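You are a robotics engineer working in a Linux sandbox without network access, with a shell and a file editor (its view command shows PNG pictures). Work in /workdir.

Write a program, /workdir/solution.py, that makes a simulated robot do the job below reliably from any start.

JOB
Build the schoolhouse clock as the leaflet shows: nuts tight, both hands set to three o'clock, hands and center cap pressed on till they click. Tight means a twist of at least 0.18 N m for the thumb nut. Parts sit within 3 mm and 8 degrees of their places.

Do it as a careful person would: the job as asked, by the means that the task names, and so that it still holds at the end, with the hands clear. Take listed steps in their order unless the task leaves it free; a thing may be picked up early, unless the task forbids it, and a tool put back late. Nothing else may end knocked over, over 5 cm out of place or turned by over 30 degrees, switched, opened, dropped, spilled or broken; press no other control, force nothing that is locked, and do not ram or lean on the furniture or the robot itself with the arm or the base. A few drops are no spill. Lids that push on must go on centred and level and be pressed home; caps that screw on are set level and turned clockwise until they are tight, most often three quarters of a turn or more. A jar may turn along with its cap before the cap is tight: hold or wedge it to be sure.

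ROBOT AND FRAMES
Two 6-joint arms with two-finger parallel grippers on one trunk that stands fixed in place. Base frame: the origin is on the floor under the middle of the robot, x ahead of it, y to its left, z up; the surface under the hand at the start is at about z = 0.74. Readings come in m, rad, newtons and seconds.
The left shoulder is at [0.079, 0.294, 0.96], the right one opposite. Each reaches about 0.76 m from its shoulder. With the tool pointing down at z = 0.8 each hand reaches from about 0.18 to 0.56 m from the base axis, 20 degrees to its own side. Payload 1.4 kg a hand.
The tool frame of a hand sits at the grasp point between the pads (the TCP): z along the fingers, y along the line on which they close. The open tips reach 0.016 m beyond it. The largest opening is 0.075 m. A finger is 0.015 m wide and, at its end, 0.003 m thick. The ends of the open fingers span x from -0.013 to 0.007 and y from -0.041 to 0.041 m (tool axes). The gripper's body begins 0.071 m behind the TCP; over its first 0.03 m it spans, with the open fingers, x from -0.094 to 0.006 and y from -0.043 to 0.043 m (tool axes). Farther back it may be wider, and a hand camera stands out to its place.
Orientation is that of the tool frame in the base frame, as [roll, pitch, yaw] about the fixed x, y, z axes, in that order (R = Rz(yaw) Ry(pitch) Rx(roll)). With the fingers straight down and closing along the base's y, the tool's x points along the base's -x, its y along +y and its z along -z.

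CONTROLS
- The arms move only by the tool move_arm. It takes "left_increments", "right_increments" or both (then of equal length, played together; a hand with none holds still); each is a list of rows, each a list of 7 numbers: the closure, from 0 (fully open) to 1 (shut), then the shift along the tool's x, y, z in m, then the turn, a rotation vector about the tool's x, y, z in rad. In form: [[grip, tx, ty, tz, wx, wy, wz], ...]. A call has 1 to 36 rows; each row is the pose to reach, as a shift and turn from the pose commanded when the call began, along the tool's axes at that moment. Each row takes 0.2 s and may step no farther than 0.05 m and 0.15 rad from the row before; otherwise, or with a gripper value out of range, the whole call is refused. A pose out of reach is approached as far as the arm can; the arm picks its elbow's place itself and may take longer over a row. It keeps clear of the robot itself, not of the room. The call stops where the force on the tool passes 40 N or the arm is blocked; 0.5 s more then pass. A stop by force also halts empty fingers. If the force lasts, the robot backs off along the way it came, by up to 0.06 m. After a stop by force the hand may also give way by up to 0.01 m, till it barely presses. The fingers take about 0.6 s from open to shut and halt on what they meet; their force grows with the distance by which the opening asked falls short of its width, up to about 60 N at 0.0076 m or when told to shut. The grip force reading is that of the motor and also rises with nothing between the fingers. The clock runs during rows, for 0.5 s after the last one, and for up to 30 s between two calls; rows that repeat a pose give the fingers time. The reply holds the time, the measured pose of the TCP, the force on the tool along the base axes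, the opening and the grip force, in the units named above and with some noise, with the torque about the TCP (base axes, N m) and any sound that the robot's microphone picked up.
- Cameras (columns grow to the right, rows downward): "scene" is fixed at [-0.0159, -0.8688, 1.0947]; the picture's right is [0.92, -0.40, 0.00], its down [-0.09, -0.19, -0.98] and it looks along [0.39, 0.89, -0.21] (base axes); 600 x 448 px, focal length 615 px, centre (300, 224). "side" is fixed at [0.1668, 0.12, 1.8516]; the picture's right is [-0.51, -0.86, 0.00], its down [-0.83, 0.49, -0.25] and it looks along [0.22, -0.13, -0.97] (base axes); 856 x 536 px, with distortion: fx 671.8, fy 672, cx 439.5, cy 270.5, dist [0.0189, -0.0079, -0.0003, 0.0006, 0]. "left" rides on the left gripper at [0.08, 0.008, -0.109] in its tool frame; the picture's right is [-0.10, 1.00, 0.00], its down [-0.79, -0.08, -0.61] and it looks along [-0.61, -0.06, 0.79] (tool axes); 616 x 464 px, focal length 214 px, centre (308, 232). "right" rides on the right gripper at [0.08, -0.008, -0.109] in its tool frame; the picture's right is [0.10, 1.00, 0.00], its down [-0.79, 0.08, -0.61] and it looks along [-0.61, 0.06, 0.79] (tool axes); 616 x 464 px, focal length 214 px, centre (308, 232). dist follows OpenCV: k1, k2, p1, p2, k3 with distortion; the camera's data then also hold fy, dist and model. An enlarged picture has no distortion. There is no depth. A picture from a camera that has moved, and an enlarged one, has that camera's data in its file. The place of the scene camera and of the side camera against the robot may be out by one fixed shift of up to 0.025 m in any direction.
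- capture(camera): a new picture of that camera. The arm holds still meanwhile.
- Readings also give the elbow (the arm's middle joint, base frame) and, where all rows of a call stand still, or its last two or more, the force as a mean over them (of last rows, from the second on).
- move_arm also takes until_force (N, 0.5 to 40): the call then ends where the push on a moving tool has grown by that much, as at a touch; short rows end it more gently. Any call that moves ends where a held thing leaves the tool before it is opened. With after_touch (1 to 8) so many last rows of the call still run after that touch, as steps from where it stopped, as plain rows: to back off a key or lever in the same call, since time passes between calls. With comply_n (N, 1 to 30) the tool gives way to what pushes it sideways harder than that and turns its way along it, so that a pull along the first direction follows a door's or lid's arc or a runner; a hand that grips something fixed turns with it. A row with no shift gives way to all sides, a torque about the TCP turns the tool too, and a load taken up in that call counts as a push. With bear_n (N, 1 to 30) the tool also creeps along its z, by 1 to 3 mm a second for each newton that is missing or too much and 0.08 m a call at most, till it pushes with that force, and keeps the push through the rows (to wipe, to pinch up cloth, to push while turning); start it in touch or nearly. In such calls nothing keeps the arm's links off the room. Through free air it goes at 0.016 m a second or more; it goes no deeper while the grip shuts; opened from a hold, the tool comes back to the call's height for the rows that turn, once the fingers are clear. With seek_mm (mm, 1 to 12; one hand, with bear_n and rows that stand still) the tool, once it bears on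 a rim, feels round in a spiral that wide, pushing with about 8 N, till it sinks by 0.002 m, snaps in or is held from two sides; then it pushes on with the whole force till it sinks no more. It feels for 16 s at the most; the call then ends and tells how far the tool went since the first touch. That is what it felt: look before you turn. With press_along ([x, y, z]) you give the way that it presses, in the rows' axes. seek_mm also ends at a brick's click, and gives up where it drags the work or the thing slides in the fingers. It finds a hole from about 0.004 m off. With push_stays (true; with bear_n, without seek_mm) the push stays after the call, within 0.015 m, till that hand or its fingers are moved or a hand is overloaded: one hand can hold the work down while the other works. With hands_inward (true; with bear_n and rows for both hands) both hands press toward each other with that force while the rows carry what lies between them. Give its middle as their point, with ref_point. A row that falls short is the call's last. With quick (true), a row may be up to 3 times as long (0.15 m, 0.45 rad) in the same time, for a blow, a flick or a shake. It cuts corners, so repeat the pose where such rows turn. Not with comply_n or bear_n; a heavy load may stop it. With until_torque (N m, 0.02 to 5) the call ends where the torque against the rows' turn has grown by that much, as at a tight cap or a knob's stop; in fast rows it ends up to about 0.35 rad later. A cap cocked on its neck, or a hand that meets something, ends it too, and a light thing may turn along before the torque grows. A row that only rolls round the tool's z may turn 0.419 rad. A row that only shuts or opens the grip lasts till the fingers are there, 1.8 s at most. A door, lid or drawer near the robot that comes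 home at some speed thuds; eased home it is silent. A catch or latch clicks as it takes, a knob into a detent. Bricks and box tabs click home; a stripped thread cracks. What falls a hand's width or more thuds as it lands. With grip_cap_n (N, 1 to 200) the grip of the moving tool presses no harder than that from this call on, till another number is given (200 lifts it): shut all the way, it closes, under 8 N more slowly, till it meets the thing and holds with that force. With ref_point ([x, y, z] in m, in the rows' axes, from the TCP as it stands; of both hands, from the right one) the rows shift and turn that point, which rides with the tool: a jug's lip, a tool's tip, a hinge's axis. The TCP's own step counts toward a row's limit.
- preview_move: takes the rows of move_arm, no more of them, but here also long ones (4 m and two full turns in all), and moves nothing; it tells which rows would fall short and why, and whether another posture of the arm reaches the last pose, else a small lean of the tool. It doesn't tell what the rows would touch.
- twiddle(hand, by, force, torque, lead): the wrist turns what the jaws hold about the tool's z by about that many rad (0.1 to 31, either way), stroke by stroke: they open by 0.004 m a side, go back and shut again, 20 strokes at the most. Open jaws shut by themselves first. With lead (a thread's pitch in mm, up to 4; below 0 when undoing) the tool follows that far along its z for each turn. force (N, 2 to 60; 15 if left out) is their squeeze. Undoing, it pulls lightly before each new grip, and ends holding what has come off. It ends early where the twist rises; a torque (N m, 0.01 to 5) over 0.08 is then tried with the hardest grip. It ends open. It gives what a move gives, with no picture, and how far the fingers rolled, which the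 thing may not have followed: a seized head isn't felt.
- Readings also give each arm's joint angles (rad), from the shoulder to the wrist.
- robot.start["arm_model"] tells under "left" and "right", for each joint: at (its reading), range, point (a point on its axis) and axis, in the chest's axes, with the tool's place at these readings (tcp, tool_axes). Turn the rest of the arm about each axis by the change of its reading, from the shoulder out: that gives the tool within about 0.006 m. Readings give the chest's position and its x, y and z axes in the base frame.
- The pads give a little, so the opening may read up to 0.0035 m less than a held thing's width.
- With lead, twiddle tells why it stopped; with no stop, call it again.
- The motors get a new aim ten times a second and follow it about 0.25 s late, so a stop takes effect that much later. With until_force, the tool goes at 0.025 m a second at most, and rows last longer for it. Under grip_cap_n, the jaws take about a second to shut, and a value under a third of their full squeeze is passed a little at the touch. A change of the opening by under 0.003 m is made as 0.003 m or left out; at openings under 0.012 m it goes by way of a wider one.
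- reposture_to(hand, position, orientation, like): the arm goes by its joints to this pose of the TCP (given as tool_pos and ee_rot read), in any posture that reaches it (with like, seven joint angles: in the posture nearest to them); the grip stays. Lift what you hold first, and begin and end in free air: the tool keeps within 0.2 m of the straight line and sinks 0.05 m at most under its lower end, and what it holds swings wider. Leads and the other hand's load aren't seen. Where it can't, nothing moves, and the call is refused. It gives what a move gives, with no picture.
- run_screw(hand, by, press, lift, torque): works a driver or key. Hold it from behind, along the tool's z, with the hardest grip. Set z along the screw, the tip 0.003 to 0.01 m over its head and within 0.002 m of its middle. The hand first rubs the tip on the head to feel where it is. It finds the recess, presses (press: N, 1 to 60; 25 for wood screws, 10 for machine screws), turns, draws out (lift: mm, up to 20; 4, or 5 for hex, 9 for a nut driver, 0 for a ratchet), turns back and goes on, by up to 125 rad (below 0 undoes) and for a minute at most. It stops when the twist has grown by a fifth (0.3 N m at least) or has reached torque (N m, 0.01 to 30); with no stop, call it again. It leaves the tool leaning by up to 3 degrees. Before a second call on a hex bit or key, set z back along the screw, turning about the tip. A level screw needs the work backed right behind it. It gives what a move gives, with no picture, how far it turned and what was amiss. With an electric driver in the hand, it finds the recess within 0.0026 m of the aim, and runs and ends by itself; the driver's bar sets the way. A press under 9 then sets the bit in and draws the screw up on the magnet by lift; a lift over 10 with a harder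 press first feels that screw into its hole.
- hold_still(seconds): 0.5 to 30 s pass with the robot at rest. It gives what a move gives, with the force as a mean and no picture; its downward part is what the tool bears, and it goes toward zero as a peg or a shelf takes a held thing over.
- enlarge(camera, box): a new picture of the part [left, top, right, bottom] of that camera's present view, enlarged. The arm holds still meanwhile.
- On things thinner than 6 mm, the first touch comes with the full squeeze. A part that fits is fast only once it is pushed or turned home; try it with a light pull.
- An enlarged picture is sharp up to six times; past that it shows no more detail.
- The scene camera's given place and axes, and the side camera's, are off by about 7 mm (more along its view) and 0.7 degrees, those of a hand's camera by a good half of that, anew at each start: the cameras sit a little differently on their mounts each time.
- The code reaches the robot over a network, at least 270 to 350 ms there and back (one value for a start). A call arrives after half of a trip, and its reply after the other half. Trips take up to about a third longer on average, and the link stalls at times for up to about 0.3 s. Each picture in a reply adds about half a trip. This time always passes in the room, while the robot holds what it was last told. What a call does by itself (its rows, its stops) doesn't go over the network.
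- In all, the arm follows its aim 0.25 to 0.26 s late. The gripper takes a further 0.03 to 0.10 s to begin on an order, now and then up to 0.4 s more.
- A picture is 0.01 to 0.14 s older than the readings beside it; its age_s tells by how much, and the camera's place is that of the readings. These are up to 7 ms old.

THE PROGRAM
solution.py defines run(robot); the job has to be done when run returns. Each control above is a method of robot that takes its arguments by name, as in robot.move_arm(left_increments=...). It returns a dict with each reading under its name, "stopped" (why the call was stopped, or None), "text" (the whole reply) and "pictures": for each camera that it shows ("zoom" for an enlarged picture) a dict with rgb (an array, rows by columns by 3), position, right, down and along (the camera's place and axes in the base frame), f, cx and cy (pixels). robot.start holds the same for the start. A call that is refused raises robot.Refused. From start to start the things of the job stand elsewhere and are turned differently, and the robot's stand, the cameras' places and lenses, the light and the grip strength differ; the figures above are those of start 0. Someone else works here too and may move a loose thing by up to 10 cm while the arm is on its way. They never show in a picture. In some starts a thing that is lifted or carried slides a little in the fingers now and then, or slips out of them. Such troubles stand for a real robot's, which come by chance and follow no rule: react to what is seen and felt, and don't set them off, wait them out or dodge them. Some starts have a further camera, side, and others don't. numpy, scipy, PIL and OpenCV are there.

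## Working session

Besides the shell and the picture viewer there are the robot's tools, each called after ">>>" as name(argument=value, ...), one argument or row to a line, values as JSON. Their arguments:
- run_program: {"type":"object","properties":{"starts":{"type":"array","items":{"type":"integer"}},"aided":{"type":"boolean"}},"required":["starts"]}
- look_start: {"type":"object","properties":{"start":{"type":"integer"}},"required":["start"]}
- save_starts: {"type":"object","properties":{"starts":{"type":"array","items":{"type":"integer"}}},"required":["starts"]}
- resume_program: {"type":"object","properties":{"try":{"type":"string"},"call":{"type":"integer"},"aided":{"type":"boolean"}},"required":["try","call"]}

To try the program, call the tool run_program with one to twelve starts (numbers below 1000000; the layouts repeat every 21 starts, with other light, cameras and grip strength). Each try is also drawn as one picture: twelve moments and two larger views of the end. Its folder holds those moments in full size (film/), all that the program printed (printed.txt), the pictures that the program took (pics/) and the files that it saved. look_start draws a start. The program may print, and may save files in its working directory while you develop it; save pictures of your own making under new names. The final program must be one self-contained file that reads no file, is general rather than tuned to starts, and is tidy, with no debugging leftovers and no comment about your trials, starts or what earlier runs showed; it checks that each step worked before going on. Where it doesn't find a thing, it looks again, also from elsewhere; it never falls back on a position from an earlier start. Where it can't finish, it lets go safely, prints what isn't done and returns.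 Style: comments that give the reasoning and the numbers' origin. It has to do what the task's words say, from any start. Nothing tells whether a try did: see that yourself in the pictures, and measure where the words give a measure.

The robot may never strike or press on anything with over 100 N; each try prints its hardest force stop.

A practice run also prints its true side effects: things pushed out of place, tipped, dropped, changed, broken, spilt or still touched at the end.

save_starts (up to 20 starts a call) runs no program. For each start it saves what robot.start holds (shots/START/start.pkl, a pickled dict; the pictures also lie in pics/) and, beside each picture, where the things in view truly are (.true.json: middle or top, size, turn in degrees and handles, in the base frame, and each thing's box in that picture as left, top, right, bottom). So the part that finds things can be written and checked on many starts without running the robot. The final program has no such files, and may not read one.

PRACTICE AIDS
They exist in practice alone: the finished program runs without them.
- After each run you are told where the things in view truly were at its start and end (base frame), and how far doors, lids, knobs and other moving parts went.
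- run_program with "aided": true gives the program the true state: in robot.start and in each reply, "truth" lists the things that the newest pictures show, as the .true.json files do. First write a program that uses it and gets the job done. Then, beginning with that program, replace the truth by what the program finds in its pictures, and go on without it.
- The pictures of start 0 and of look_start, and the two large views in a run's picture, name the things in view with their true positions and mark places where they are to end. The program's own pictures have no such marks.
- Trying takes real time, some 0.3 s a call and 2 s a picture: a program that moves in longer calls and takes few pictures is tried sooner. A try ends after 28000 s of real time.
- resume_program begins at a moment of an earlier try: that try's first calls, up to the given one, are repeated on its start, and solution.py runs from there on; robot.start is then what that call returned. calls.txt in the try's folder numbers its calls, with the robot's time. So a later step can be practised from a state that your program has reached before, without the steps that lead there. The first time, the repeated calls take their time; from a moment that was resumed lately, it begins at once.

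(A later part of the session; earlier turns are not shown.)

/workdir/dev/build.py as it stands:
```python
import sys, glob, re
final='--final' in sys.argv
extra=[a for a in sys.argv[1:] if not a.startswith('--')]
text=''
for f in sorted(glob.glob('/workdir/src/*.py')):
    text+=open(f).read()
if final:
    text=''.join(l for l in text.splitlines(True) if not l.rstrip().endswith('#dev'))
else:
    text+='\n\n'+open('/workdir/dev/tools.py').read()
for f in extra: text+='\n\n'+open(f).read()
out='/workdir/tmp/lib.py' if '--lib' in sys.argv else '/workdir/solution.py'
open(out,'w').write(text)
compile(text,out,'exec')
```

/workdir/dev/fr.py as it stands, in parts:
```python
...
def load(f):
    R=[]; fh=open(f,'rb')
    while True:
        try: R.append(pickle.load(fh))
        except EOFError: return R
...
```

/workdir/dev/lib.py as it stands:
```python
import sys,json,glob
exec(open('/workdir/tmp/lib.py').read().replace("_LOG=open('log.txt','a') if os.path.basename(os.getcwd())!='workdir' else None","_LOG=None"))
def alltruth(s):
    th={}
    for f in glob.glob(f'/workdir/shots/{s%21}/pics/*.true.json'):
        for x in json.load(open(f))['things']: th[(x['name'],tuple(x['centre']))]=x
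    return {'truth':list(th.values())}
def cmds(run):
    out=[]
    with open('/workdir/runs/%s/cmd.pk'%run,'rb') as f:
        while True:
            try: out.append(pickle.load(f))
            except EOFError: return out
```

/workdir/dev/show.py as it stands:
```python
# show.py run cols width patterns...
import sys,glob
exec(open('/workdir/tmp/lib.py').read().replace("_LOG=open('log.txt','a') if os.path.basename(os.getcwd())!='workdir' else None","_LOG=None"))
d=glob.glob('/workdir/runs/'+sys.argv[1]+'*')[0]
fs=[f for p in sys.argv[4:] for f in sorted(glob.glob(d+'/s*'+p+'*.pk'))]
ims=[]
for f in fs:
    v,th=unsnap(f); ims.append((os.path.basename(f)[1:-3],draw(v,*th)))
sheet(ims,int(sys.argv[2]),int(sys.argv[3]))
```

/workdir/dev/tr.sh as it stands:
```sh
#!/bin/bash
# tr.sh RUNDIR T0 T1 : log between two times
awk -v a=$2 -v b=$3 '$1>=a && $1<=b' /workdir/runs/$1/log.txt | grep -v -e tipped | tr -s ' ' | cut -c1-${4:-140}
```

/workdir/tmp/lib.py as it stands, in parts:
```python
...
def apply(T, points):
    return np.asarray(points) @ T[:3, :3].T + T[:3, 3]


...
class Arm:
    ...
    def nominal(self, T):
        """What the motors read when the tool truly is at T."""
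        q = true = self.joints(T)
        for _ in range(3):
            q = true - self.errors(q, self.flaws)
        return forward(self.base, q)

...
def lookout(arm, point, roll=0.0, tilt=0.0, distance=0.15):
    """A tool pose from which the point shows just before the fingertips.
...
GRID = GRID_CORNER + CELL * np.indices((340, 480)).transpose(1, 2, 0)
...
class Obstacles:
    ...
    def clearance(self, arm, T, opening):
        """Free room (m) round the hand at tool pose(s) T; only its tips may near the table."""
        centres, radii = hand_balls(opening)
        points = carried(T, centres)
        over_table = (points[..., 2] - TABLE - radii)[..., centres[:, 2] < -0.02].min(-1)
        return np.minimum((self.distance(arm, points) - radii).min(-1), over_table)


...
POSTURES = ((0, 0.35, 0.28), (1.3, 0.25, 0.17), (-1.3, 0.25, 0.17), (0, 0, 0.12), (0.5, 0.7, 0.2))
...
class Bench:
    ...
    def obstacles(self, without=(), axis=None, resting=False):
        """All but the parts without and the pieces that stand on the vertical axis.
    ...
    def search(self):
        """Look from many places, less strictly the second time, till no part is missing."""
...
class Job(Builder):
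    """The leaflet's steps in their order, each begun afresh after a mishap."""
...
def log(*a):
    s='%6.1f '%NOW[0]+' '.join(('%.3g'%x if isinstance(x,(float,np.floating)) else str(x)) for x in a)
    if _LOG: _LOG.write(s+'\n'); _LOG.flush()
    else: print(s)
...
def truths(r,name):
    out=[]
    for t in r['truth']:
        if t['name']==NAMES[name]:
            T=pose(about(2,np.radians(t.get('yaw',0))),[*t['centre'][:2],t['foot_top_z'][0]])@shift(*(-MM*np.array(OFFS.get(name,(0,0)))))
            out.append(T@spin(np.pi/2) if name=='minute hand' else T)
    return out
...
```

```bash
cd /workdir; awk '$1>239 && $1<386' runs/041_start66/log.txt | grep -e clock -e "push 0" | tr -s ' ' | cut -c1-100|head -30; python3 dev/build.py --lib; ls runs/041_start66 | grep -E "s0(2[4-9]|3[0-8]).*clock" | tr '\n' ' '; python3 dev/show.py 041_start66 3 600 0241_*clock 0299_*clock 0366_*clock
```

```text
 239.8 at [0.14 0.04] 60.4 0 push 0 [0.9, 0.5, -0.4] 
 241.4 at [-0.15 0.73] 51.7 0 push 0 [-1.7, -0.8, -0.9] 
 241.4 clock 0.909 [381.36 102.14 741.57 -0.05 0.19 -58.86]
 256.9 clock 0.908 [379.24 99.97 740.62 -0.11 0.22 -58.73]
 267.8 clock 0.905 [378.65 98.55 741.04 -0.1 0.22 -58.76]
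 283.1 clock 0.895 [378.52 97.76 740.73 -0.1 0.21 -58.82]
 299.8 clock 0.905 [377.97 98.04 740.95 -0.06 0.19 -58.71]
 316.6 clock 0.903 [379.25 96.64 740.82 -0.07 0.22 -58.63]
 333.3 clock 0.902 [377.84 95.43 740.71 -0.11 0.23 -58.34]
 350.0 clock 0.904 [378.16 94.47 740.93 -0.04 0.26 -58.39]
 366.9 clock 0.901 [378.43 96.64 740.97 -0.08 0.18 -58.22]
 385.5 at [-1.2 -0.15] 40.1 0 push 0 [-4.2, -5.5, 4.4] 
s0241_064_clock.pk s0256_066_clock.pk s0267_068_clock.pk s0283_070_clock.pk s0299_072_clock.pk s0316_074_clock.pk s0333_076_clock.pk s0350_078_clock.pk s0366_080_clock.pk 
```

View /workdir/tmp/m.png

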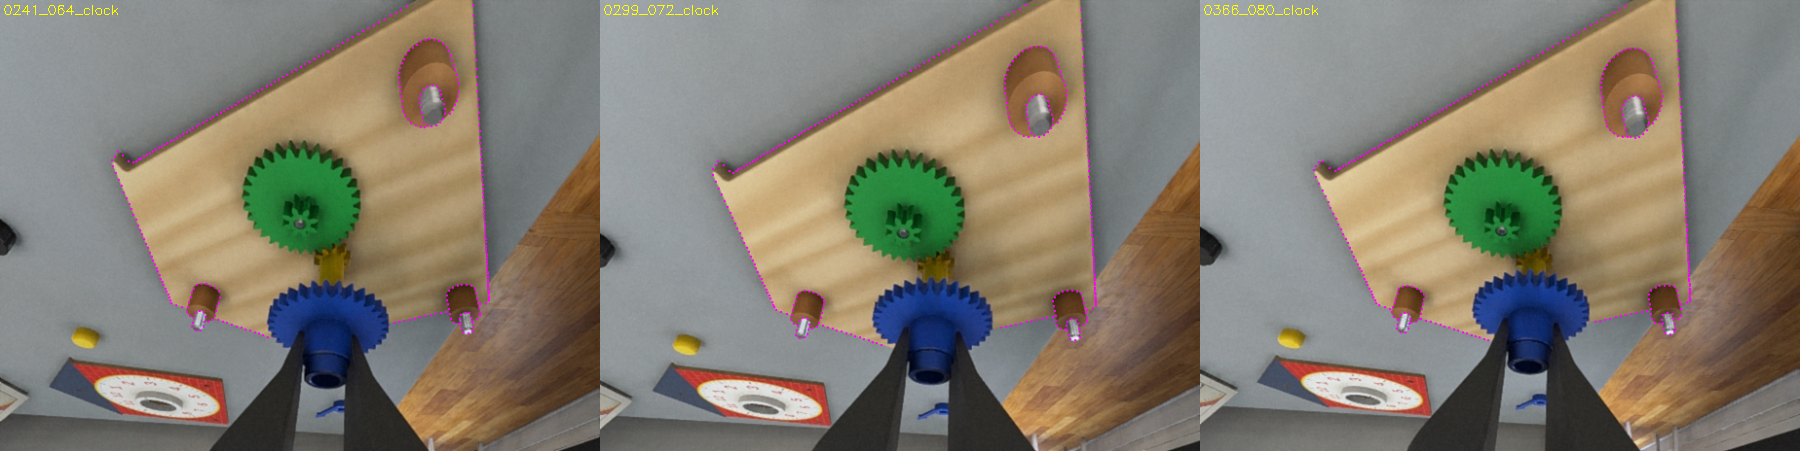

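```bash
cd /workdir; cat > dev/cal0.py <<'EOF'
exec(open('/workdir/dev/lib.py').read())
import json
class R: start=pickle.load(open('/workdir/shots/0/start.pkl','rb'))
job=Job(R)
for a in job.arms: a.reading=a.aim=a.nominal(a.home)
class NoRoom:
    heights=np.zeros(GRID.shape[:2],np.float32)
    def off_walls(s,p): return np.full(p.shape[:-1],9.)
job.room=NoRoom(); ob=job.obstacles()
for L in range(21):
    J=json.load(open(glob.glob('/workdir/shots/%d/pics/*scene.true.json'%L)[0])); J=J if isinstance(J,list) else J['things']
    T=truths({'truth':J},'back')[0]
    row=[]
    for a in job.arms:
        for roll,tilt,d in POSTURES:
            P=lookout(a,apply(T,(0,.015,0)),roll,tilt,d)
            row.append(int(ob.clearance(a,P[None],.075)[0]*1e3))
    print(L,(T[:2,3]*1e3).round(),row)
EOF
python3 dev/cal0.py
```

```text
0 [451. 122.] [199, 175, 173, 142, 71, 67, 1, 62, 73, 40]
1 [567.  67.] [242, 165, 165, 138, 169, 160, 94, 148, 126, 126]
2 [495. 154.] [225, 175, 175, 143, 104, 73, 7, 76, 80, 46]
3 [445. 114.] [180, 175, 172, 141, 55, 51, -12, 48, 57, 33]
4 [444. 139.] [164, 175, 158, 139, 43, 35, -25, 37, 41, 26]
5 [ 482. -100.] [89, 84, 22, 96, 126, 225, 173, 175, 143, 110]
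6 [460.  20.] [166, 153, 99, 142, 95, 138, 71, 125, 141, 109]
7 [572. -95.] [142, 140, 78, 131, 169, 244, 170, 170, 140, 169]
8 [453. 124.] [200, 175, 174, 142, 72, 67, 1, 62, 74, 40]
9 [373. 116.] [121, 127, 86, 139, 22, -2, -35, 27, 2, 60]
10 [421. 114.] [157, 162, 131, 139, 33, 35, -24, 35, 40, 49]
11 [461. 128.] [205, 175, 175, 143, 78, 69, 3, 66, 76, 39]
12 [480.  64.] [195, 175, 129, 143, 80, 102, 35, 91, 108, 77]
13 [594. 187.] [258, 170, 170, 140, 169, 112, 41, 127, 85, 77]
14 [463.  55.] [193, 175, 126, 143, 91, 115, 49, 105, 122, 86]
15 [476.   6.] [167, 154, 100, 142, 97, 138, 71, 126, 141, 109]
16 [535.  75.] [236, 175, 175, 140, 150, 138, 73, 135, 131, 105]
17 [542.  87.] [247, 175, 175, 140, 155, 136, 71, 134, 131, 105]
18 [511.  20.] [188, 175, 126, 140, 136, 161, 98, 152, 138, 123]
19 [527. 131.] [261, 175, 175, 142, 136, 106, 40, 107, 112, 77]
20 [422. 129.] [174, 175, 163, 141, 49, 47, -18, 42, 52, 33]
```

```bash
cd /workdir; dev/tr.sh 041_start62 868 935 | cut -c1-150; python3 - <<'EOF'
import pickle,numpy as np
np.set_printoptions(precision=3,suppress=True,linewidth=200)
f=open('runs/041_start62/cmd.pk','rb')
while True:
    try: r=pickle.load(f)
    except EOFError: break
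    if 880<r[0]<910: print(r[0],r[1],r[2][:3],r[3][-1],r[4],r[6])
EOF
awk '$1>885 && $1<907' runs/041_start62/play.txt | sed -E 's/.*time_s: ([0-9.]+) ; left_tool_pos: (\[[^]]*\]).*left_ft_force: (\[[^]]*\]).*left_gripper_width: ([0-9.]+).*right_tool_pos: (\[[^]]*\]).*right_ft_force: (\[[^]]*\]).*/\1 L \2 \3 \4 R \5 \6/'
```

```text
 868.6 grip nut 24.5
 870.1 load nut 0.773 0.812 24.5 change [-0.38 0.73 1.09 0. 0.01 -1.14] in tool [ 1.33 0.08 18.28]
 870.1 go right 1 2 [ 220. -300. 1000. 0. 180. 0.]
 876.1 go left 1 2 [435.55 132.04 808. -20.6 154.57 -69.53]
 880.4 clock 0.93 [406.22 92.91 740.57 -0.02 0.09 -59.25]
 882.3 clock 0.95 [406.24 93.25 740.41 -0.05 0.1 -59.17]
 885.5 HOLD [ 0.32 4.36 0.18 -0.91 -0.06 -0.25] [-2.3, -0.6, 16.9]
 885.5 go right 3 2 [ 386.08 14.59 809.81 -172.78 49.87 0.52]
 893.7 clock 0.975 [404.86 98.03 741.39 0.09 0.05 -58.67]
 893.7 load nut 0.806 0.833 24.5 change [-0.37 0.73 1.07 0. -0.01 1.36] in tool [ 1.31 0.09 18.3 ]
 897.9 at [-1.18 -0.18] 40.5 0 push 0 [-0.9, -0.1, -0.9] 
 897.9 clock 0.981 [405.59 97.51 741.97 0.14 0.08 -58.88]
 897.9 load nut 0.763 0.76 24.5 change [-0.33 0.72 1. -0. -0.01 0.96] in tool [ 1.29 0.11 18.37]
 901.6 at [ 0.19 -0.7 ] 32.8 0 push 2 [-1.4, -1.1, 1.7] 
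 904.1 at [-1.74 1.91] 33.6 0 push 2 [-1.3, -2.3, 2.0] 
 905.3 TROUBLE the right arm was stopped: stopped in row 2 (left hand): the force on the tool passed its limit at 40 N (the readings are fro
 914.5 go right 1 2 [ 220. -300. 1000. 0. 180. 0.]
 922.9 go left 1 13.1 [ 220. 300. 1000. 0. 180. 0.]
 927.0 PUT nut [ 294. -300. 740. 0. 0. 0.]
 927.0 go right 1 5 [ 294.24 -300.35 784.38 89.91 155.74 -0.37]
 934.0 load nut 0.814 0.463 24.1 change [-0.49 0.93 0.84 0.01 0.01 -0.87] in tool [ 1.55 0.1 18.53]
880.4 left ['travel', 'go', 'come_over'] [-0.073  0.65   2.002  0.075 -0.775  0.588] [-0.066  0.647  2.     0.083 -0.769  0.577] [-4.0, -0.1, 1.3]
882.3 left ['follow', 'glide', 'settle'] [-0.079  0.653  2.001  0.065 -0.766  0.596] [-0.077  0.652  2.     0.071 -0.768  0.592] [-0.9, 0.2, 1.1]
885.5 left ['follow', 'hold_down', 'fit_nut'] [-0.079  0.811  2.05   0.053 -0.547  0.539] [-0.075  0.731  2.007 -0.006 -0.753  0.591] [-2.3, -0.6, 16.9]
893.7 right ['travel', 'go', 'approach'] [0.869 0.804 1.383 0.941 0.028 1.715] [0.864 0.793 1.38  0.95  0.029 1.71 ] [0.3, -0.5, 1.2]
896.2 right ['follow', 'glide', 'settle'] [0.877 0.81  1.369 0.947 0.028 1.716] [0.876 0.811 1.376 0.946 0.026 1.716] [-1.1, -0.8, 0.0]
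897.9 right ['follow', 'move', 'descend'] [0.877 0.826 1.38  0.917 0.029 1.716] [0.879 0.826 1.38  0.92  0.029 1.714] [-0.9, -0.1, -0.9]
901.6 right ['follow', 'move', 'tap'] [0.875 0.848 1.396 0.896 0.037 1.715] [0.874 0.836 1.392 0.9   0.03  1.717] [-1.4, -1.1, 1.7]
904.1 right ['follow', 'move', 'tap'] [0.875 0.849 1.394 0.897 0.037 1.715] [0.877 0.836 1.389 0.892 0.03  1.713] [-1.3, -2.3, 2.0]
905.3 right ['follow', 'move', 'tap'] [0.874 0.846 1.4   0.894 0.037 1.716] [0.876 0.837 1.379 0.914 0.026 1.712] [-0.1, 0.2, 0.4]
906.4 right ['ease', 'get_clear', 'recover'] [0.874 0.846 1.4   0.894 0.037 1.716] [0.876 0.836 1.379 0.914 0.026 1.712] [0.0, 0.1, 0.1]
908.7 right ['follow', 'glide', 'rise'] [0.873 0.77  1.308 1.058 0.038 1.717] [0.876 0.766 1.294 1.073 0.028 1.713] [-2.5, -2.9, -0.5]
885.5 L [0.4343, 0.1397, 0.7765] [-2.3, -0.6, 16.9] 0.0 R [0.2257, -0.2948, 0.9974] [1.5, 0.0, 0.8]
893.7 L [0.4344, 0.1397, 0.7765] [-2.0, 0.5, 17.3] 0.0 R [0.3848, 0.0204, 0.8146] [0.3, -0.5, 1.2]
896.2 L [0.4345, 0.1397, 0.7765] [-2.2, 0.1, 17.1] 0.0 R [0.3813, 0.0239, 0.808] [-1.1, -0.8, 0.0]
897.9 L [0.4345, 0.1397, 0.7765] [-1.7, -0.3, 17.6] 0.0 R [0.3814, 0.0271, 0.8005] [-0.9, -0.1, -0.9]
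901.6 L [0.4347, 0.1395, 0.7765] [-1.2, 0.1, 17.0] 0.0 R [0.3822, 0.0252, 0.7933] [-1.4, -1.1, 1.7]
904.1 L [0.4347, 0.1395, 0.7765] [-0.8, -0.5, 16.4] 0.0 R [0.3833, 0.0281, 0.7942] [-1.3, -2.3, 2.0]
905.3 L [0.4358, 0.1354, 0.7829] [0.4, -0.6, 0.9] 0.0 R [0.3827, 0.0259, 0.7963] [-0.1, 0.2, 0.4]
906.4 L [0.4372, 0.1375, 0.7801] [0.2, 0.1, 1.0] 0.0 R [0.3827, 0.0259, 0.7964] [0.0, 0.1, 0.1]
```

```bash
cd /workdir; cat > dev/st2.py <<'EOF'
import re,glob,sys,numpy as np
for d in sorted(sum([glob.glob('runs/%s_start*'%r) for r in sys.argv[1:]],[])):
    cur=[];n=0
    for l in open(d+'/log.txt'):
        m=re.search(r'twist (\d+) (\d+) (\S+) lag (\S+)',l)
        if m: cur.append([float(x) for x in m.groups()])
        n+='STARTED?' in l
        m=re.search(r'FITTED nut (\S+) \[(.*)\]',l)
        if m and cur:
            c=np.array(cur); base=np.median(c[c[:,0]<6,2]) if (c[:,0]<6).any() else 0
            print(d[5:],'starts',n,'strokes',int(c[-1,0])+1,'left',int(c[-1,1]),'base %.2f'%base,'last',c[-6:,2],'lag',c[-1,3],'z',m.group(2).split()[2],'share',m.group(1)); cur=[];n=0
EOF
python3 dev/st2.py 041; grep -h "FITTED .*hand\|FITTED cap" runs/041_start6[2-6]/log.txt | tr -s ' ' | cut -c1-90 | head -30
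```

```text
041_start62 starts 1 strokes 11 left 24 base 0.04 last [0.06 0.1  0.24 0.26 0.28 0.4 ] lag 49.0 z 0.66 share 0.5
041_start62 starts 1 strokes 10 left 0 base 0.02 last [0.05 0.05 0.18 0.24 0.31 0.39] lag 42.2 z 0. share 0.754
041_start62 starts 1 strokes 11 left 21 base 0.05 last [0.11 0.15 0.2  0.24 0.3  0.39] lag 49.1 z 1.29 share 0.53
041_start63 starts 1 strokes 11 left 24 base 0.04 last [0.01 0.14 0.21 0.25 0.31 0.39] lag 40.2 z -0.15 share 0.579
041_start63 starts 1 strokes 11 left 21 base 0.02 last [0.14 0.22 0.27 0.27 0.33 0.44] lag 55.7 z -0.09 share 0.792
041_start63 starts 1 strokes 11 left 24 base 0.03 last [0.06 0.23 0.24 0.28 0.31 0.36] lag 50.4 z -0.04 share 0.512
041_start64 starts 1 strokes 11 left 24 base 0.06 last [0.01 0.21 0.22 0.23 0.34 0.4 ] lag 46.9 z 0.39 share 0.72
041_start64 starts 1 strokes 10 left 0 base 0.04 last [ 0.01 -0.04  0.17  0.16  0.31  0.4 ] lag 45.6 z -0.55 share 0.536
041_start64 starts 1 strokes 11 left 24 base 0.05 last [0.09 0.16 0.17 0.26 0.36 0.32] lag 53.5 z -1.06 share 0.568
041_start65 starts 2 strokes 11 left 21 base 0.02 last [0.19 0.19 0.27 0.26 0.27 0.45] lag 57.2 z -0.06 share 0.617
041_start65 starts 1 strokes 10 left 0 base 0.04 last [0.03 0.06 0.23 0.26 0.32 0.37] lag 49.9 z 0.1 share 0.815
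041_start65 starts 1 strokes 11 left 21 base 0.04 last [0.02 0.06 0.08 0.26 0.32 0.45] lag 56.7 z 0.15 share 0.578
041_start66 starts 1 strokes 10 left 0 base 0.06 last [0.02 0.07 0.19 0.22 0.34 0.4 ] lag 42.4 z -0.06 share 0.706
041_start66 starts 1 strokes 10 left 0 base 0.03 last [0.03 0.05 0.2  0.26 0.37 0.37] lag 47.2 z 0.56 share 0.562
041_start66 starts 1 strokes 11 left 18 base 0.06 last [0.05 0.04 0.2  0.26 0.39 0.43] lag 62.9 z 1.38 share 0.416
041_start67 starts 1 strokes 11 left 24 base 0.05 last [-0.05  0.07  0.27  0.28  0.32  0.4 ] lag 55.9 z -1.12 share 0.419
041_start67 starts 1 strokes 11 left 21 base 0.04 last [0.16 0.18 0.23 0.26 0.36 0.42] lag 61.8 z -0. share 0.736
041_start67 starts 1 strokes 11 left 24 base 0.06 last [-0.03  0.    0.21  0.08  0.34  0.42] lag 49.1 z -0.39 share 0.484
041_start68 starts 1 strokes 11 left 21 base 0.04 last [0.17 0.18 0.24 0.2  0.37 0.44] lag 47.3 z 0.03 share 0.767
041_start68 starts 1 strokes 11 left 24 base 0.02 last [0.07 0.16 0.22 0.23 0.38 0.37] lag 51.6 z 0.53 share 0.54
041_start68 starts 1 strokes 11 left 24 base 0.04 last [0.01 0.05 0.06 0.09 0.3  0.38] lag 51.4 z -0.06 share 0.606
041_start69 starts 1 strokes 11 left 24 base 0.03 last [0.01 0.19 0.16 0.28 0.33 0.48] lag 41.1 z 0.59 share 0.754
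041_start69 starts 1 strokes 11 left 24 base 0.07 last [0.09 0.16 0.15 0.13 0.35 0.34] lag 54.4 z 1.23 share 0.425
041_start69 starts 1 strokes 11 left 21 base 0.02 last [0.03 0.04 0.08 0.25 0.31 0.41] lag 66.0 z 0.95 share 0.556
041_start70 starts 1 strokes 10 left 0 base 0.05 last [ 0.07 -0.03  0.18  0.22  0.34  0.33] lag 47.2 z -0.17 share 0.662
041_start70 starts 1 strokes 11 left 24 base 0.03 last [0.03 0.12 0.21 0.23 0.32 0.35] lag 46.0 z -0.23 share 0.767
041_start70 starts 1 strokes 11 left 21 base 0.05 last [0.12 0.13 0.13 0.24 0.33 0.44] lag 46.3 z -0.44 share 0.463
041_start71 starts 1 strokes 11 left 24 base 0.04 last [0.08 0.18 0.25 0.28 0.35 0.35] lag 50.6 z 0.14 share 0.812
041_start71 starts 1 strokes 11 left 21 base 0.01 last [0.14 0.17 0.25 0.28 0.29 0.43] lag 51.7 z -0.03 share 0.534
041_start71 starts 1 strokes 11 left 21 base 0.06 last [0.12 0.22 0.29 0.32 0.32 0.51] lag 59.1 z -0.33 share 0.504
041_start73 starts 1 strokes 11 left 24 base 0.03 last [0.05 0.11 0.13 0.26 0.29 0.4 ] lag 46.6 z -0.38 share 0.654
041_start73 starts 1 strokes 11 left 24 base 0.04 last [0.03 0.1  0.21 0.26 0.38 0.33] lag 46.1 z -0.07 share 0.466
041_start73 starts 1 strokes 11 left 21 base 0.02 last [0.15 0.13 0.23 0.21 0.28 0.47] lag 57.5 z 0.45 share 0.55
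1331.3 FITTED hour hand 0.96 [0.22 0.55 0.61 0. 0.13 0.35]
1425.3 FITTED minute hand 0.815 [-0.15 -0.24 0.01 -0. 0. -0.14]
1511.1 FITTED cap 0.916 [ 0.17 -0.21 -0.06 0. 0. 0.46]
1515.5 FITTED minute hand 0.701 [-0.13 -0.18 -0.03 0.01 -0. -0.13]
1515.5 FITTED hour hand 0.766 [ 0.41 0.43 -0.05 -0.01 0.02 0.29]
1311.9 FITTED hour hand 0.947 [ 0.48 0.05 0.57 -0. 0.12 -0.18]
1356.2 FITTED minute hand 0.74 [ 0.04 0.12 0.13 0. -0. 0.35]
1416.5 FITTED cap 0.921 [-0.04 -0.13 0.23 0.01 0. 1.21]
1420.6 FITTED minute hand 0.597 [ 0.13 0.16 0.18 -0. 0.01 0.37]
1420.6 FITTED hour hand 0.804 [-0. -0.03 0.18 -0.01 0.02 -0.59]
1356.0 FITTED hour hand 0.954 [ 0.23 1.12 0.32 -0. -0.04 -0.09]
1401.8 FITTED minute hand 0.789 [-0.21 -0.39 -0.13 -0. 0.01 0.17]
1448.1 FITTED cap 0.977 [-0.07 0.25 -0.32 -0.01 0.01 -2.04]
1452.5 FITTED minute hand 0.68 [ 0.08 -0.22 0. 0.01 -0.01 0.04]
1452.5 FITTED hour hand 0.765 [ 0.01 0.63 0.08 0. 0.03 -0.28]
1302.9 FITTED hour hand 0.988 [ 0.42 -0.38 0.5 0.01 -0. 0.08]
1347.4 FITTED minute hand 0.786 [-0.28 -0.07 0.35 -0. -0.02 0.06]
1422.8 FITTED cap 0.884 [0.13 0.02 0.37 0. 0. 2.19]
1435.4 FITTED minute hand 0.669 [-0.14 -0.02 0.69 0. -0.01 0.09]
1435.4 FITTED hour hand 0.764 [ 0.25 -0.2 0.15 -0.01 0.03 0.06]
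1378.5 FITTED hour hand 0.994 [ 0.52 -0.76 0.37 0.01 0. 0.01]
1425.2 FITTED minute hand 0.617 [-0.54 0. 0.93 0. -0. 0.13]
1471.9 FITTED cap 0.907 [-0.2 -0.08 0.07 0. -0. -4.58]
1476.1 FITTED minute hand 0.684 [-0.26 -0.28 0.31 0. -0.01 0.12]
1476.1 FITTED hour hand 0.807 [ 0.28 -0.72 0.06 -0. 0.02 0.03]
```

```bash
cd /workdir; python3 - <<'EOF'
import re,glob
from collections import defaultdict
for d in sorted(glob.glob('runs/036_start*')+glob.glob('runs/04[01]_start*')):
    name=None;out=[]
    for l in open(d+'/log.txt'):
        m=re.search(r'PICK (.*) (left|right)',l)
        if m: name=m.group(1)
        if 'snap' in l:
            m=re.search(r'\] (\S+) \S+ push (\S+) \[.*, (\S+)\]',l); out.append('%s h%s p%s f%s'%(name,*m.groups()) if m else l[:60])
    if out: print(d[5:],' | '.join(out))
EOF
```

```text
036_start22 hour hand h34 p17.5 f15.0 | minute hand h43.2 p13 f9.9 | cap h52.5 p11.5 f11.6
036_start23 hour hand h34.4 p16 f13.8 | minute hand h43.6 p14.5 f11.0
040_start41 hour hand h34.3 p13 f11.2 | minute hand h45.5 p11.5 f9.5 | cap h52.8 p14.5 f13.6
040_start43 hour hand h35.4 p17.5 f14.7 | minute hand h44.4 p14.5 f13.5 | cap h52.1 p16 f14.0
040_start44 hour hand h34.8 p16 f13.6 | minute hand h43.3 p14.5 f12.1 | cap h51.4 p16 f13.2
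040_start47 hour hand h34.7 p16 f12.0 | minute hand h43.5 p16 f12.4 | cap h52.3 p11.5 f8.1
040_start48 hour hand h33.8 p17.5 f15.1 | minute hand h44.3 p11.5 f10.7 | cap h51.9 p17.5 f14.8
040_start49 hour hand h35.7 p16 f15.0 | minute hand h45.6 p11.5 f9.5 | cap h53 p14.5 f12.5
040_start57 hour hand h35.1 p14.5 f12.8 | minute hand h44.4 p14.5 f12.3 | cap h52.5 p16 f14.7
040_start58 hour hand h34.5 p14.5 f12.7 | minute hand h45.1 p8.5 f7.0 | cap h50.8 p17.5 f13.8
040_start59 hour hand h36.7 p14.5 f12.7 | minute hand h45.7 p10 f8.3 | cap h53.4 p13 f12.5
040_start60 hour hand h33.1 p17.5 f13.1 | minute hand h45 p8.5 f6.7 | cap h52.6 p8.5 f8.1
040_start61 hour hand h35.2 p14.5 f14.2 | minute hand h44.4 p11.5 f11.5 | cap h52.7 p13 f11.9
041_start62 hour hand h34.5 p13 f13.7 | minute hand h45.7 p11.5 f11.2 | cap h53.5 p14.5 f12.2
041_start63 hour hand h35 p16 f15.2 | minute hand h44.6 p11.5 f10.4 | cap h51.6 p14.5 f12.7
041_start64 hour hand h35.9 p13 f11.2 | minute hand h44.9 p11.5 f12.1 | cap h51.9 p13 f10.8
041_start65 hour hand h34.9 p16 f13.4 | minute hand h43.5 p17.5 f15.4 | cap h53.4 p11.5 f9.7
041_start66 hour hand h33.9 p19 f14.5 | minute hand h43.3 p16 f14.1 | cap h50 p17.5 f15.6
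041_start67 hour hand h35.4 p14.5 f12.4 | minute hand h43.6 p13 f10.2 | cap h50.4 p14.5 f12.9
041_start68 hour hand h34.6 p14.5 f12.1 | minute hand h42.4 p19 f16.2 | cap h50.3 p19 f15.9
041_start69 hour hand h33.9 p17.5 f13.7 | minute hand h44.5 p16 f14.8 | cap h50.7 p16 f12.1
041_start70 hour hand h36.3 p13 f10.2 | minute hand h44.5 p10 f7.4 | cap h52.2 p16 f15.1
041_start71 hour hand h35 p16 f12.2 | minute hand h44.7 p13 f10.7 | cap h53 p10 f8.9
041_start73 hour hand h34.8 p16 f14.2 | minute hand h44.8 p13 f10.9 | cap h51.3 p14.5 f11.4
```

```bash
cd /workdir && ls src dev && wc -l src/*
```

```text
dev:
__pycache__
all0.py
b0.py
build.py
cal0.py
calib0.py
dial_fit.py
dry.py
dryall.sh
fitfing.py
fitparts.py
fitparts2.py
fr.py
kin0.py
lay.py
lg.sh
lib.py
m0.py
mont.py
res.sh
said.sh
show.py
sol_041.py
st1.py
st2.py
sub.py
sv.py
t.py
t_room.py
tools.py
tr.sh
u.py
v0.py
x1.py
x10.py
x11.py
x12.py
x13.py
x14.py
x15.py
x16.py
x17.py
x18.py
x19.py
x2.py
x20.py
x21.py
x22.py
x3.py
x4.py
x5.py
x6.py
x7.py
x8.py
x9.py
xh.py

src:
a_base.py
b_models.py
c_vision.py
d_arm.py
e_sight.py
f_room.py
g_bench.py
h_plan.py
i_moves.py
j_job.py
   133 src/a_base.py
   105 src/b_models.py
   250 src/c_vision.py
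   242 src/d_arm.py
   136 src/e_sight.py
   155 src/f_room.py
   329 src/g_bench.py
   329 src/h_plan.py
   554 src/i_moves.py
   109 src/j_job.py
  2342 total
```

```bash
cd /workdir && cat src/a_base.py src/b_models.py
```

```text
"""Build the schoolhouse clock."""
import re
from contextlib import suppress
from itertools import product

import cv2
import numpy as np
from scipy import ndimage
from scipy.optimize import least_squares
from scipy.spatial.distance import cdist
from scipy.spatial.transform import Rotation

inv = np.linalg.inv
norm = np.linalg.norm
MM = 1e-3
DEG = np.pi / 180


class Trouble(Exception):
    """A step did not work out; the caller may look again and retry."""


# ---------------------------------------------------------------- geometry

def rot(vector):
    return Rotation.from_rotvec(vector).as_matrix()


def rotvec(R):
    return Rotation.from_matrix(R).as_rotvec()


def about(axis, angle):
    """Rotation about a frame axis (0, 1, 2); angle may be an array."""
    angle = np.asarray(angle, float)
    i, j = (axis + 1) % 3, (axis + 2) % 3
    R = np.zeros(angle.shape + (3, 3))
    R[..., axis, axis] = 1
    R[..., i, i] = R[..., j, j] = np.cos(angle)
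    R[..., j, i] = np.sin(angle)
    R[..., i, j] = -np.sin(angle)
    return R


def pose(R=np.eye(3), p=(0, 0, 0)):
    """4 x 4 pose(s) from rotation(s) and position(s)."""
    R, p = np.asarray(R, float), np.asarray(p, float)
    T = np.zeros(np.broadcast_shapes(R.shape[:-2], p.shape[:-1]) + (4, 4))
    T[..., :3, :3], T[..., :3, 3], T[..., 3, 3] = R, p, 1
    return T


def shift(x=0.0, y=0.0, z=0.0):
    return pose(p=(x, y, z))


def spin(angle):
    return pose(about(2, angle))


def apply(T, points):
    return np.asarray(points) @ T[:3, :3].T + T[:3, 3]


def twist(T):
    return np.r_[T[:3, 3], rotvec(T[:3, :3])]


def untwist(x):
    return pose(rot(x[3:]), x[:3])


def wrap(angle):
    return (angle + np.pi) % (2 * np.pi) - np.pi


def yaw_of(T):
    return np.arctan2(T[1, 0], T[0, 0])


def flat(T):
    """The pose with its z axis set upright."""
    return pose(about(2, yaw_of(T)), T[:3, 3])


# -------------------------------------------------------------- kinematics
# Link sizes and joint ranges are those of robot.start["arm_model"].  The six
# angles here are base yaw, shoulder, elbow, wrist pitch, wrist side tilt and
# roll, with the same sense for both arms.

DOWN = np.diag([-1.0, 1.0, -1.0])      # fingers down, closing along y
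UPPER_ARM = 0.264
FOREARM = np.array([0.245, 0, 0.060])
WRIST_DROP = 0.074                     # pitch axis to the wrist's centre
WRIST_TO_TCP = np.array([0.044, 0, 0.1663])
FULL_STRETCH = UPPER_ARM + norm(FOREARM)
LOWEST = np.array([-2.58, -1.535, 0.24, -1.535, -1.535, -2.059])
HIGHEST = np.array([2.58, 2.059, 3.054, 1.535, 1.535, 2.059])


def forward(base, q):
    """Pose of the TCP for six joint angles."""
    elbow = q[1] + q[2] - np.pi / 2
    pitch = elbow + q[3] - np.pi / 2
    wrist = ((0.02, 0, 0) + about(1, q[1]) @ (0, 0, UPPER_ARM)
             + about(1, elbow) @ FOREARM + about(1, pitch) @ (0, 0, -WRIST_DROP))
    R = about(2, q[0]) @ about(1, pitch) @ about(0, q[4]) @ about(2, q[5]) @ DOWN
    return pose(R, base + about(2, q[0]) @ wrist + R @ WRIST_TO_TCP)


def inverse(base, T):
    """Joint angles for TCP pose(s), and the stretch (m) that is left."""
    R = T[..., :3, :3]
    wrist = T[..., :3, 3] - R @ WRIST_TO_TCP - base
    yaw = np.arctan2(wrist[..., 1], wrist[..., 0])
    M = about(2, -yaw) @ R @ DOWN
    pitch = np.arctan2(M[..., 0, 2], M[..., 2, 2])
    x = np.hypot(wrist[..., 0], wrist[..., 1]) - 0.02 + WRIST_DROP * np.sin(pitch)
    z = wrist[..., 2] + WRIST_DROP * np.cos(pitch)
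    span = np.hypot(x, z)
    cosine = (UPPER_ARM ** 2 + span ** 2 - FOREARM @ FOREARM) / (2 * UPPER_ARM * span)
    shoulder = np.pi / 2 - np.arctan2(z, x) - np.arccos(np.clip(cosine, -1, 1))
    elbow = np.arctan2(FOREARM[2], FOREARM[0]) - np.arctan2(
        z - UPPER_ARM * np.cos(shoulder), x - UPPER_ARM * np.sin(shoulder))
    q = np.stack([yaw, shoulder, elbow - shoulder + np.pi / 2, pitch - elbow + np.pi / 2,
                  -np.arcsin(np.clip(M[..., 1, 2], -1, 1)),
                  np.arctan2(M[..., 1, 0], M[..., 1, 1])], -1)
    return q, FULL_STRETCH - span


def tool_axes(yaw, tilt=0.0):
    """Fingers down, leaning by tilt so that they point towards azimuth yaw."""
    return about(2, yaw) @ about(1, -np.asarray(tilt, float)) @ DOWN


# ------------------------------------------------------------------ shapes
# A shape is a list of convex pieces (corner points, material), bottom first,
# so that painting them in order gives the view from above.  Sizes are in mm,
# measured in enlarged pictures of the kit.  The origin is under the bore; on
# the back and the dial +y is twelve o'clock and +x three o'clock.

def circle(diameter, z, centre=(0, 0), corners=48):
    a = np.arange(corners) * 2 * np.pi / corners
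    r = diameter / 2 * (1 + (np.pi / corners) ** 2 / 3)     # same mean radius
    return np.c_[centre[0] + r * np.cos(a), centre[1] + r * np.sin(a),
                 np.full(corners, z)] * MM


def cylinder(diameter, z0, z1, chamfer=0.0, centre=(0, 0)):
    return np.vstack([circle(diameter, z0, centre), circle(diameter, z1 - chamfer, centre),
                      circle(diameter - 2 * chamfer, z1, centre)])


def prism(corners, z0, z1):
    return np.array([(x, y, z) for z in (z0, z1) for x, y in corners]) * MM


def wheel(teeth, root, tip, widths, height):
    """The root disc and the teeth; widths are at a tooth's foot, middle, tip."""
    radii = (root / 2 - 0.5, (root + tip) / 4, tip / 2)
    tooth = prism([(r, s * w / 2) for r, w in zip(radii, widths) for s in (-1, 1)], 0, height)
    return [tooth @ about(2, 2 * np.pi * k / teeth) for k in range(teeth)] + [
        cylinder(root, 0, height)]


def clock_hand(hub, stem, neck, barb, tip):
    return [prism([(x, s * stem / 2) for x in (hub / 2 - 2, neck) for s in (-1, 1)], 0, 2.65),
            prism([(neck, -barb / 2), (tip, 0), (neck, barb / 2)], 0, 2.65),
            cylinder(hub, 0, 8.3, 0.55)]


def coloured(pieces, material):
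    return [(piece, material) for piece in pieces]


def moved(shape, T):
    return [(apply(T, piece), material) for piece, material in shape]


POSTS = ((0, 84.7), (57.5, -57.5), (-57.5, -57.5))
SHORT_PIN = (32.25, 0)
PLATE_TOP, POST_TOP, STUD_TOP, SHORT_PIN_TOP, LONG_PIN_TOP = 8.1, 24.2, 34.8, 23.4, 61.2
DIAL_TOP = 4.0

BACK_PLATE = coloured([prism([(-72.2, -72.3), (72.2, -72.3), (72.2, 63.6), (-72.2, 63.6)],
                             0, PLATE_TOP),
                       prism([(-78.3, 63.6), (78.3, 63.6), (0, 114.4)], 0, PLATE_TOP)], "wood")
BACK_POSTS = [(cylinder(15.9, PLATE_TOP, POST_TOP, 0, c), "post") for c in POSTS]
STUDS = [(cylinder(6, POST_TOP, STUD_TOP, 0.9, c), "steel") for c in POSTS]
PINS = [(cylinder(4.9, PLATE_TOP, SHORT_PIN_TOP, 0.8, SHORT_PIN), "steel"),
        (cylinder(5.9, PLATE_TOP, LONG_PIN_TOP, 0.9), "steel")]

SHAPES = {
    "back": BACK_PLATE + BACK_POSTS + STUDS + PINS,
    "minute gear": coloured(wheel(10, 12.2, 18.85, (2.2, 2.4, 0.7), 6.6)
                            + [cylinder(11.9, 6.6, 38), cylinder(9.8, 38, 45.95)], "yellow"),
    "double gear": coloured(wheel(30, 44.65, 51.15, (3.7, 2.45, 0.8), 6.05)
                            + [cylinder(13, 6, 15)], "green"),
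    "hour gear": coloured(wheel(32, 47.8, 54.35, (3.7, 2.45, 0.85), 6.05)
                          + [cylinder(21, 6, 22), cylinder(18.1, 22, 30.5, 0.5)], "blue"),
    "dial": [(prism([(-72.6, -72.6), (72.6, -72.6), (72.6, 62.2), (-72.6, 62.2)],
                    DIAL_TOP, DIAL_TOP), "red"),
             (prism([(-81.2, 62.2), (81.2, 62.2), (0, 114.9)], DIAL_TOP, DIAL_TOP), "roof"),
             # The printed face is a little taller than wide.
             (circle(126.8, DIAL_TOP, (0, -0.2)) * (1, 1.0334, 1), "yellow"),
             (circle(122.2, DIAL_TOP, (0, -0.2)) * (1, 1.0334, 1), "white"),
             (cylinder(50, DIAL_TOP, 12), "unseen")],
    "nut": [(cylinder(25.9, 0, 10, 0.4), "dark")],
    "hour hand": coloured(clock_hand(27, 9.05, 26.35, 14.95, 39.3), "red"),
    "minute hand": coloured(clock_hand(19.95, 6.3, 44.55, 12.25, 57.4), "blue"),
    "cap": [(cylinder(17.1, 0, 10.4, 2.0), "yellow")],
}

# What stands out of the dial once the gears are on, in the back's frame.  The
# hour gear's tube is blue on blue there and shows no edge.
AXLE = [(cylinder(18.1, 36.6, 45, 0.5), "unseen"),
        (cylinder(11.9, 45, 46.1), "yellow"), (cylinder(9.8, 46.1, 54.05), "yellow"),
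        (cylinder(5.9, 54.05, LONG_PIN_TOP, 0.9), "unseen")]

TIP_Z = 0.016      # the fingers' ends, along the tool's z


def finger_shape(opening):
    """Both fingers and the gripper's body, in the tool frame."""
    shape = []
    for side in (-1, 1):
        def section(z, rear, front_thickness, rear_thickness):
            x, y = 6.5 + 0.0094 * (16 - z), opening / MM / 2 + 0.028 * (16 - z)
            return [(x, side * y, z), (x, side * (y + front_thickness), z),
                    (rear, side * y, z), (rear, side * (y + rear_thickness), z)]
        end, knee = section(16, -6.0, 2.96, 2.96), section(-10.2, -28.0, 6.73, 6.73)
        middle = section(-30, -41.6, 14.2, 11.4)
        root = section(-50, -94, 24, 24) + section(-71, -94, 27, 27)
        shape += [(np.array(end + knee) * MM, "dark"), (np.array(knee + middle) * MM, "dark"),
                  (np.array(middle + root) * MM, "unseen")]
    body = [(x, y) for x in (-94, 7) for y in (-52, 52)]
    return shape + [(prism(body, -101, -68), "unseen"),
                    (cylinder(84, -150, -101, 0, (-44, 0)), "unseen")]
```

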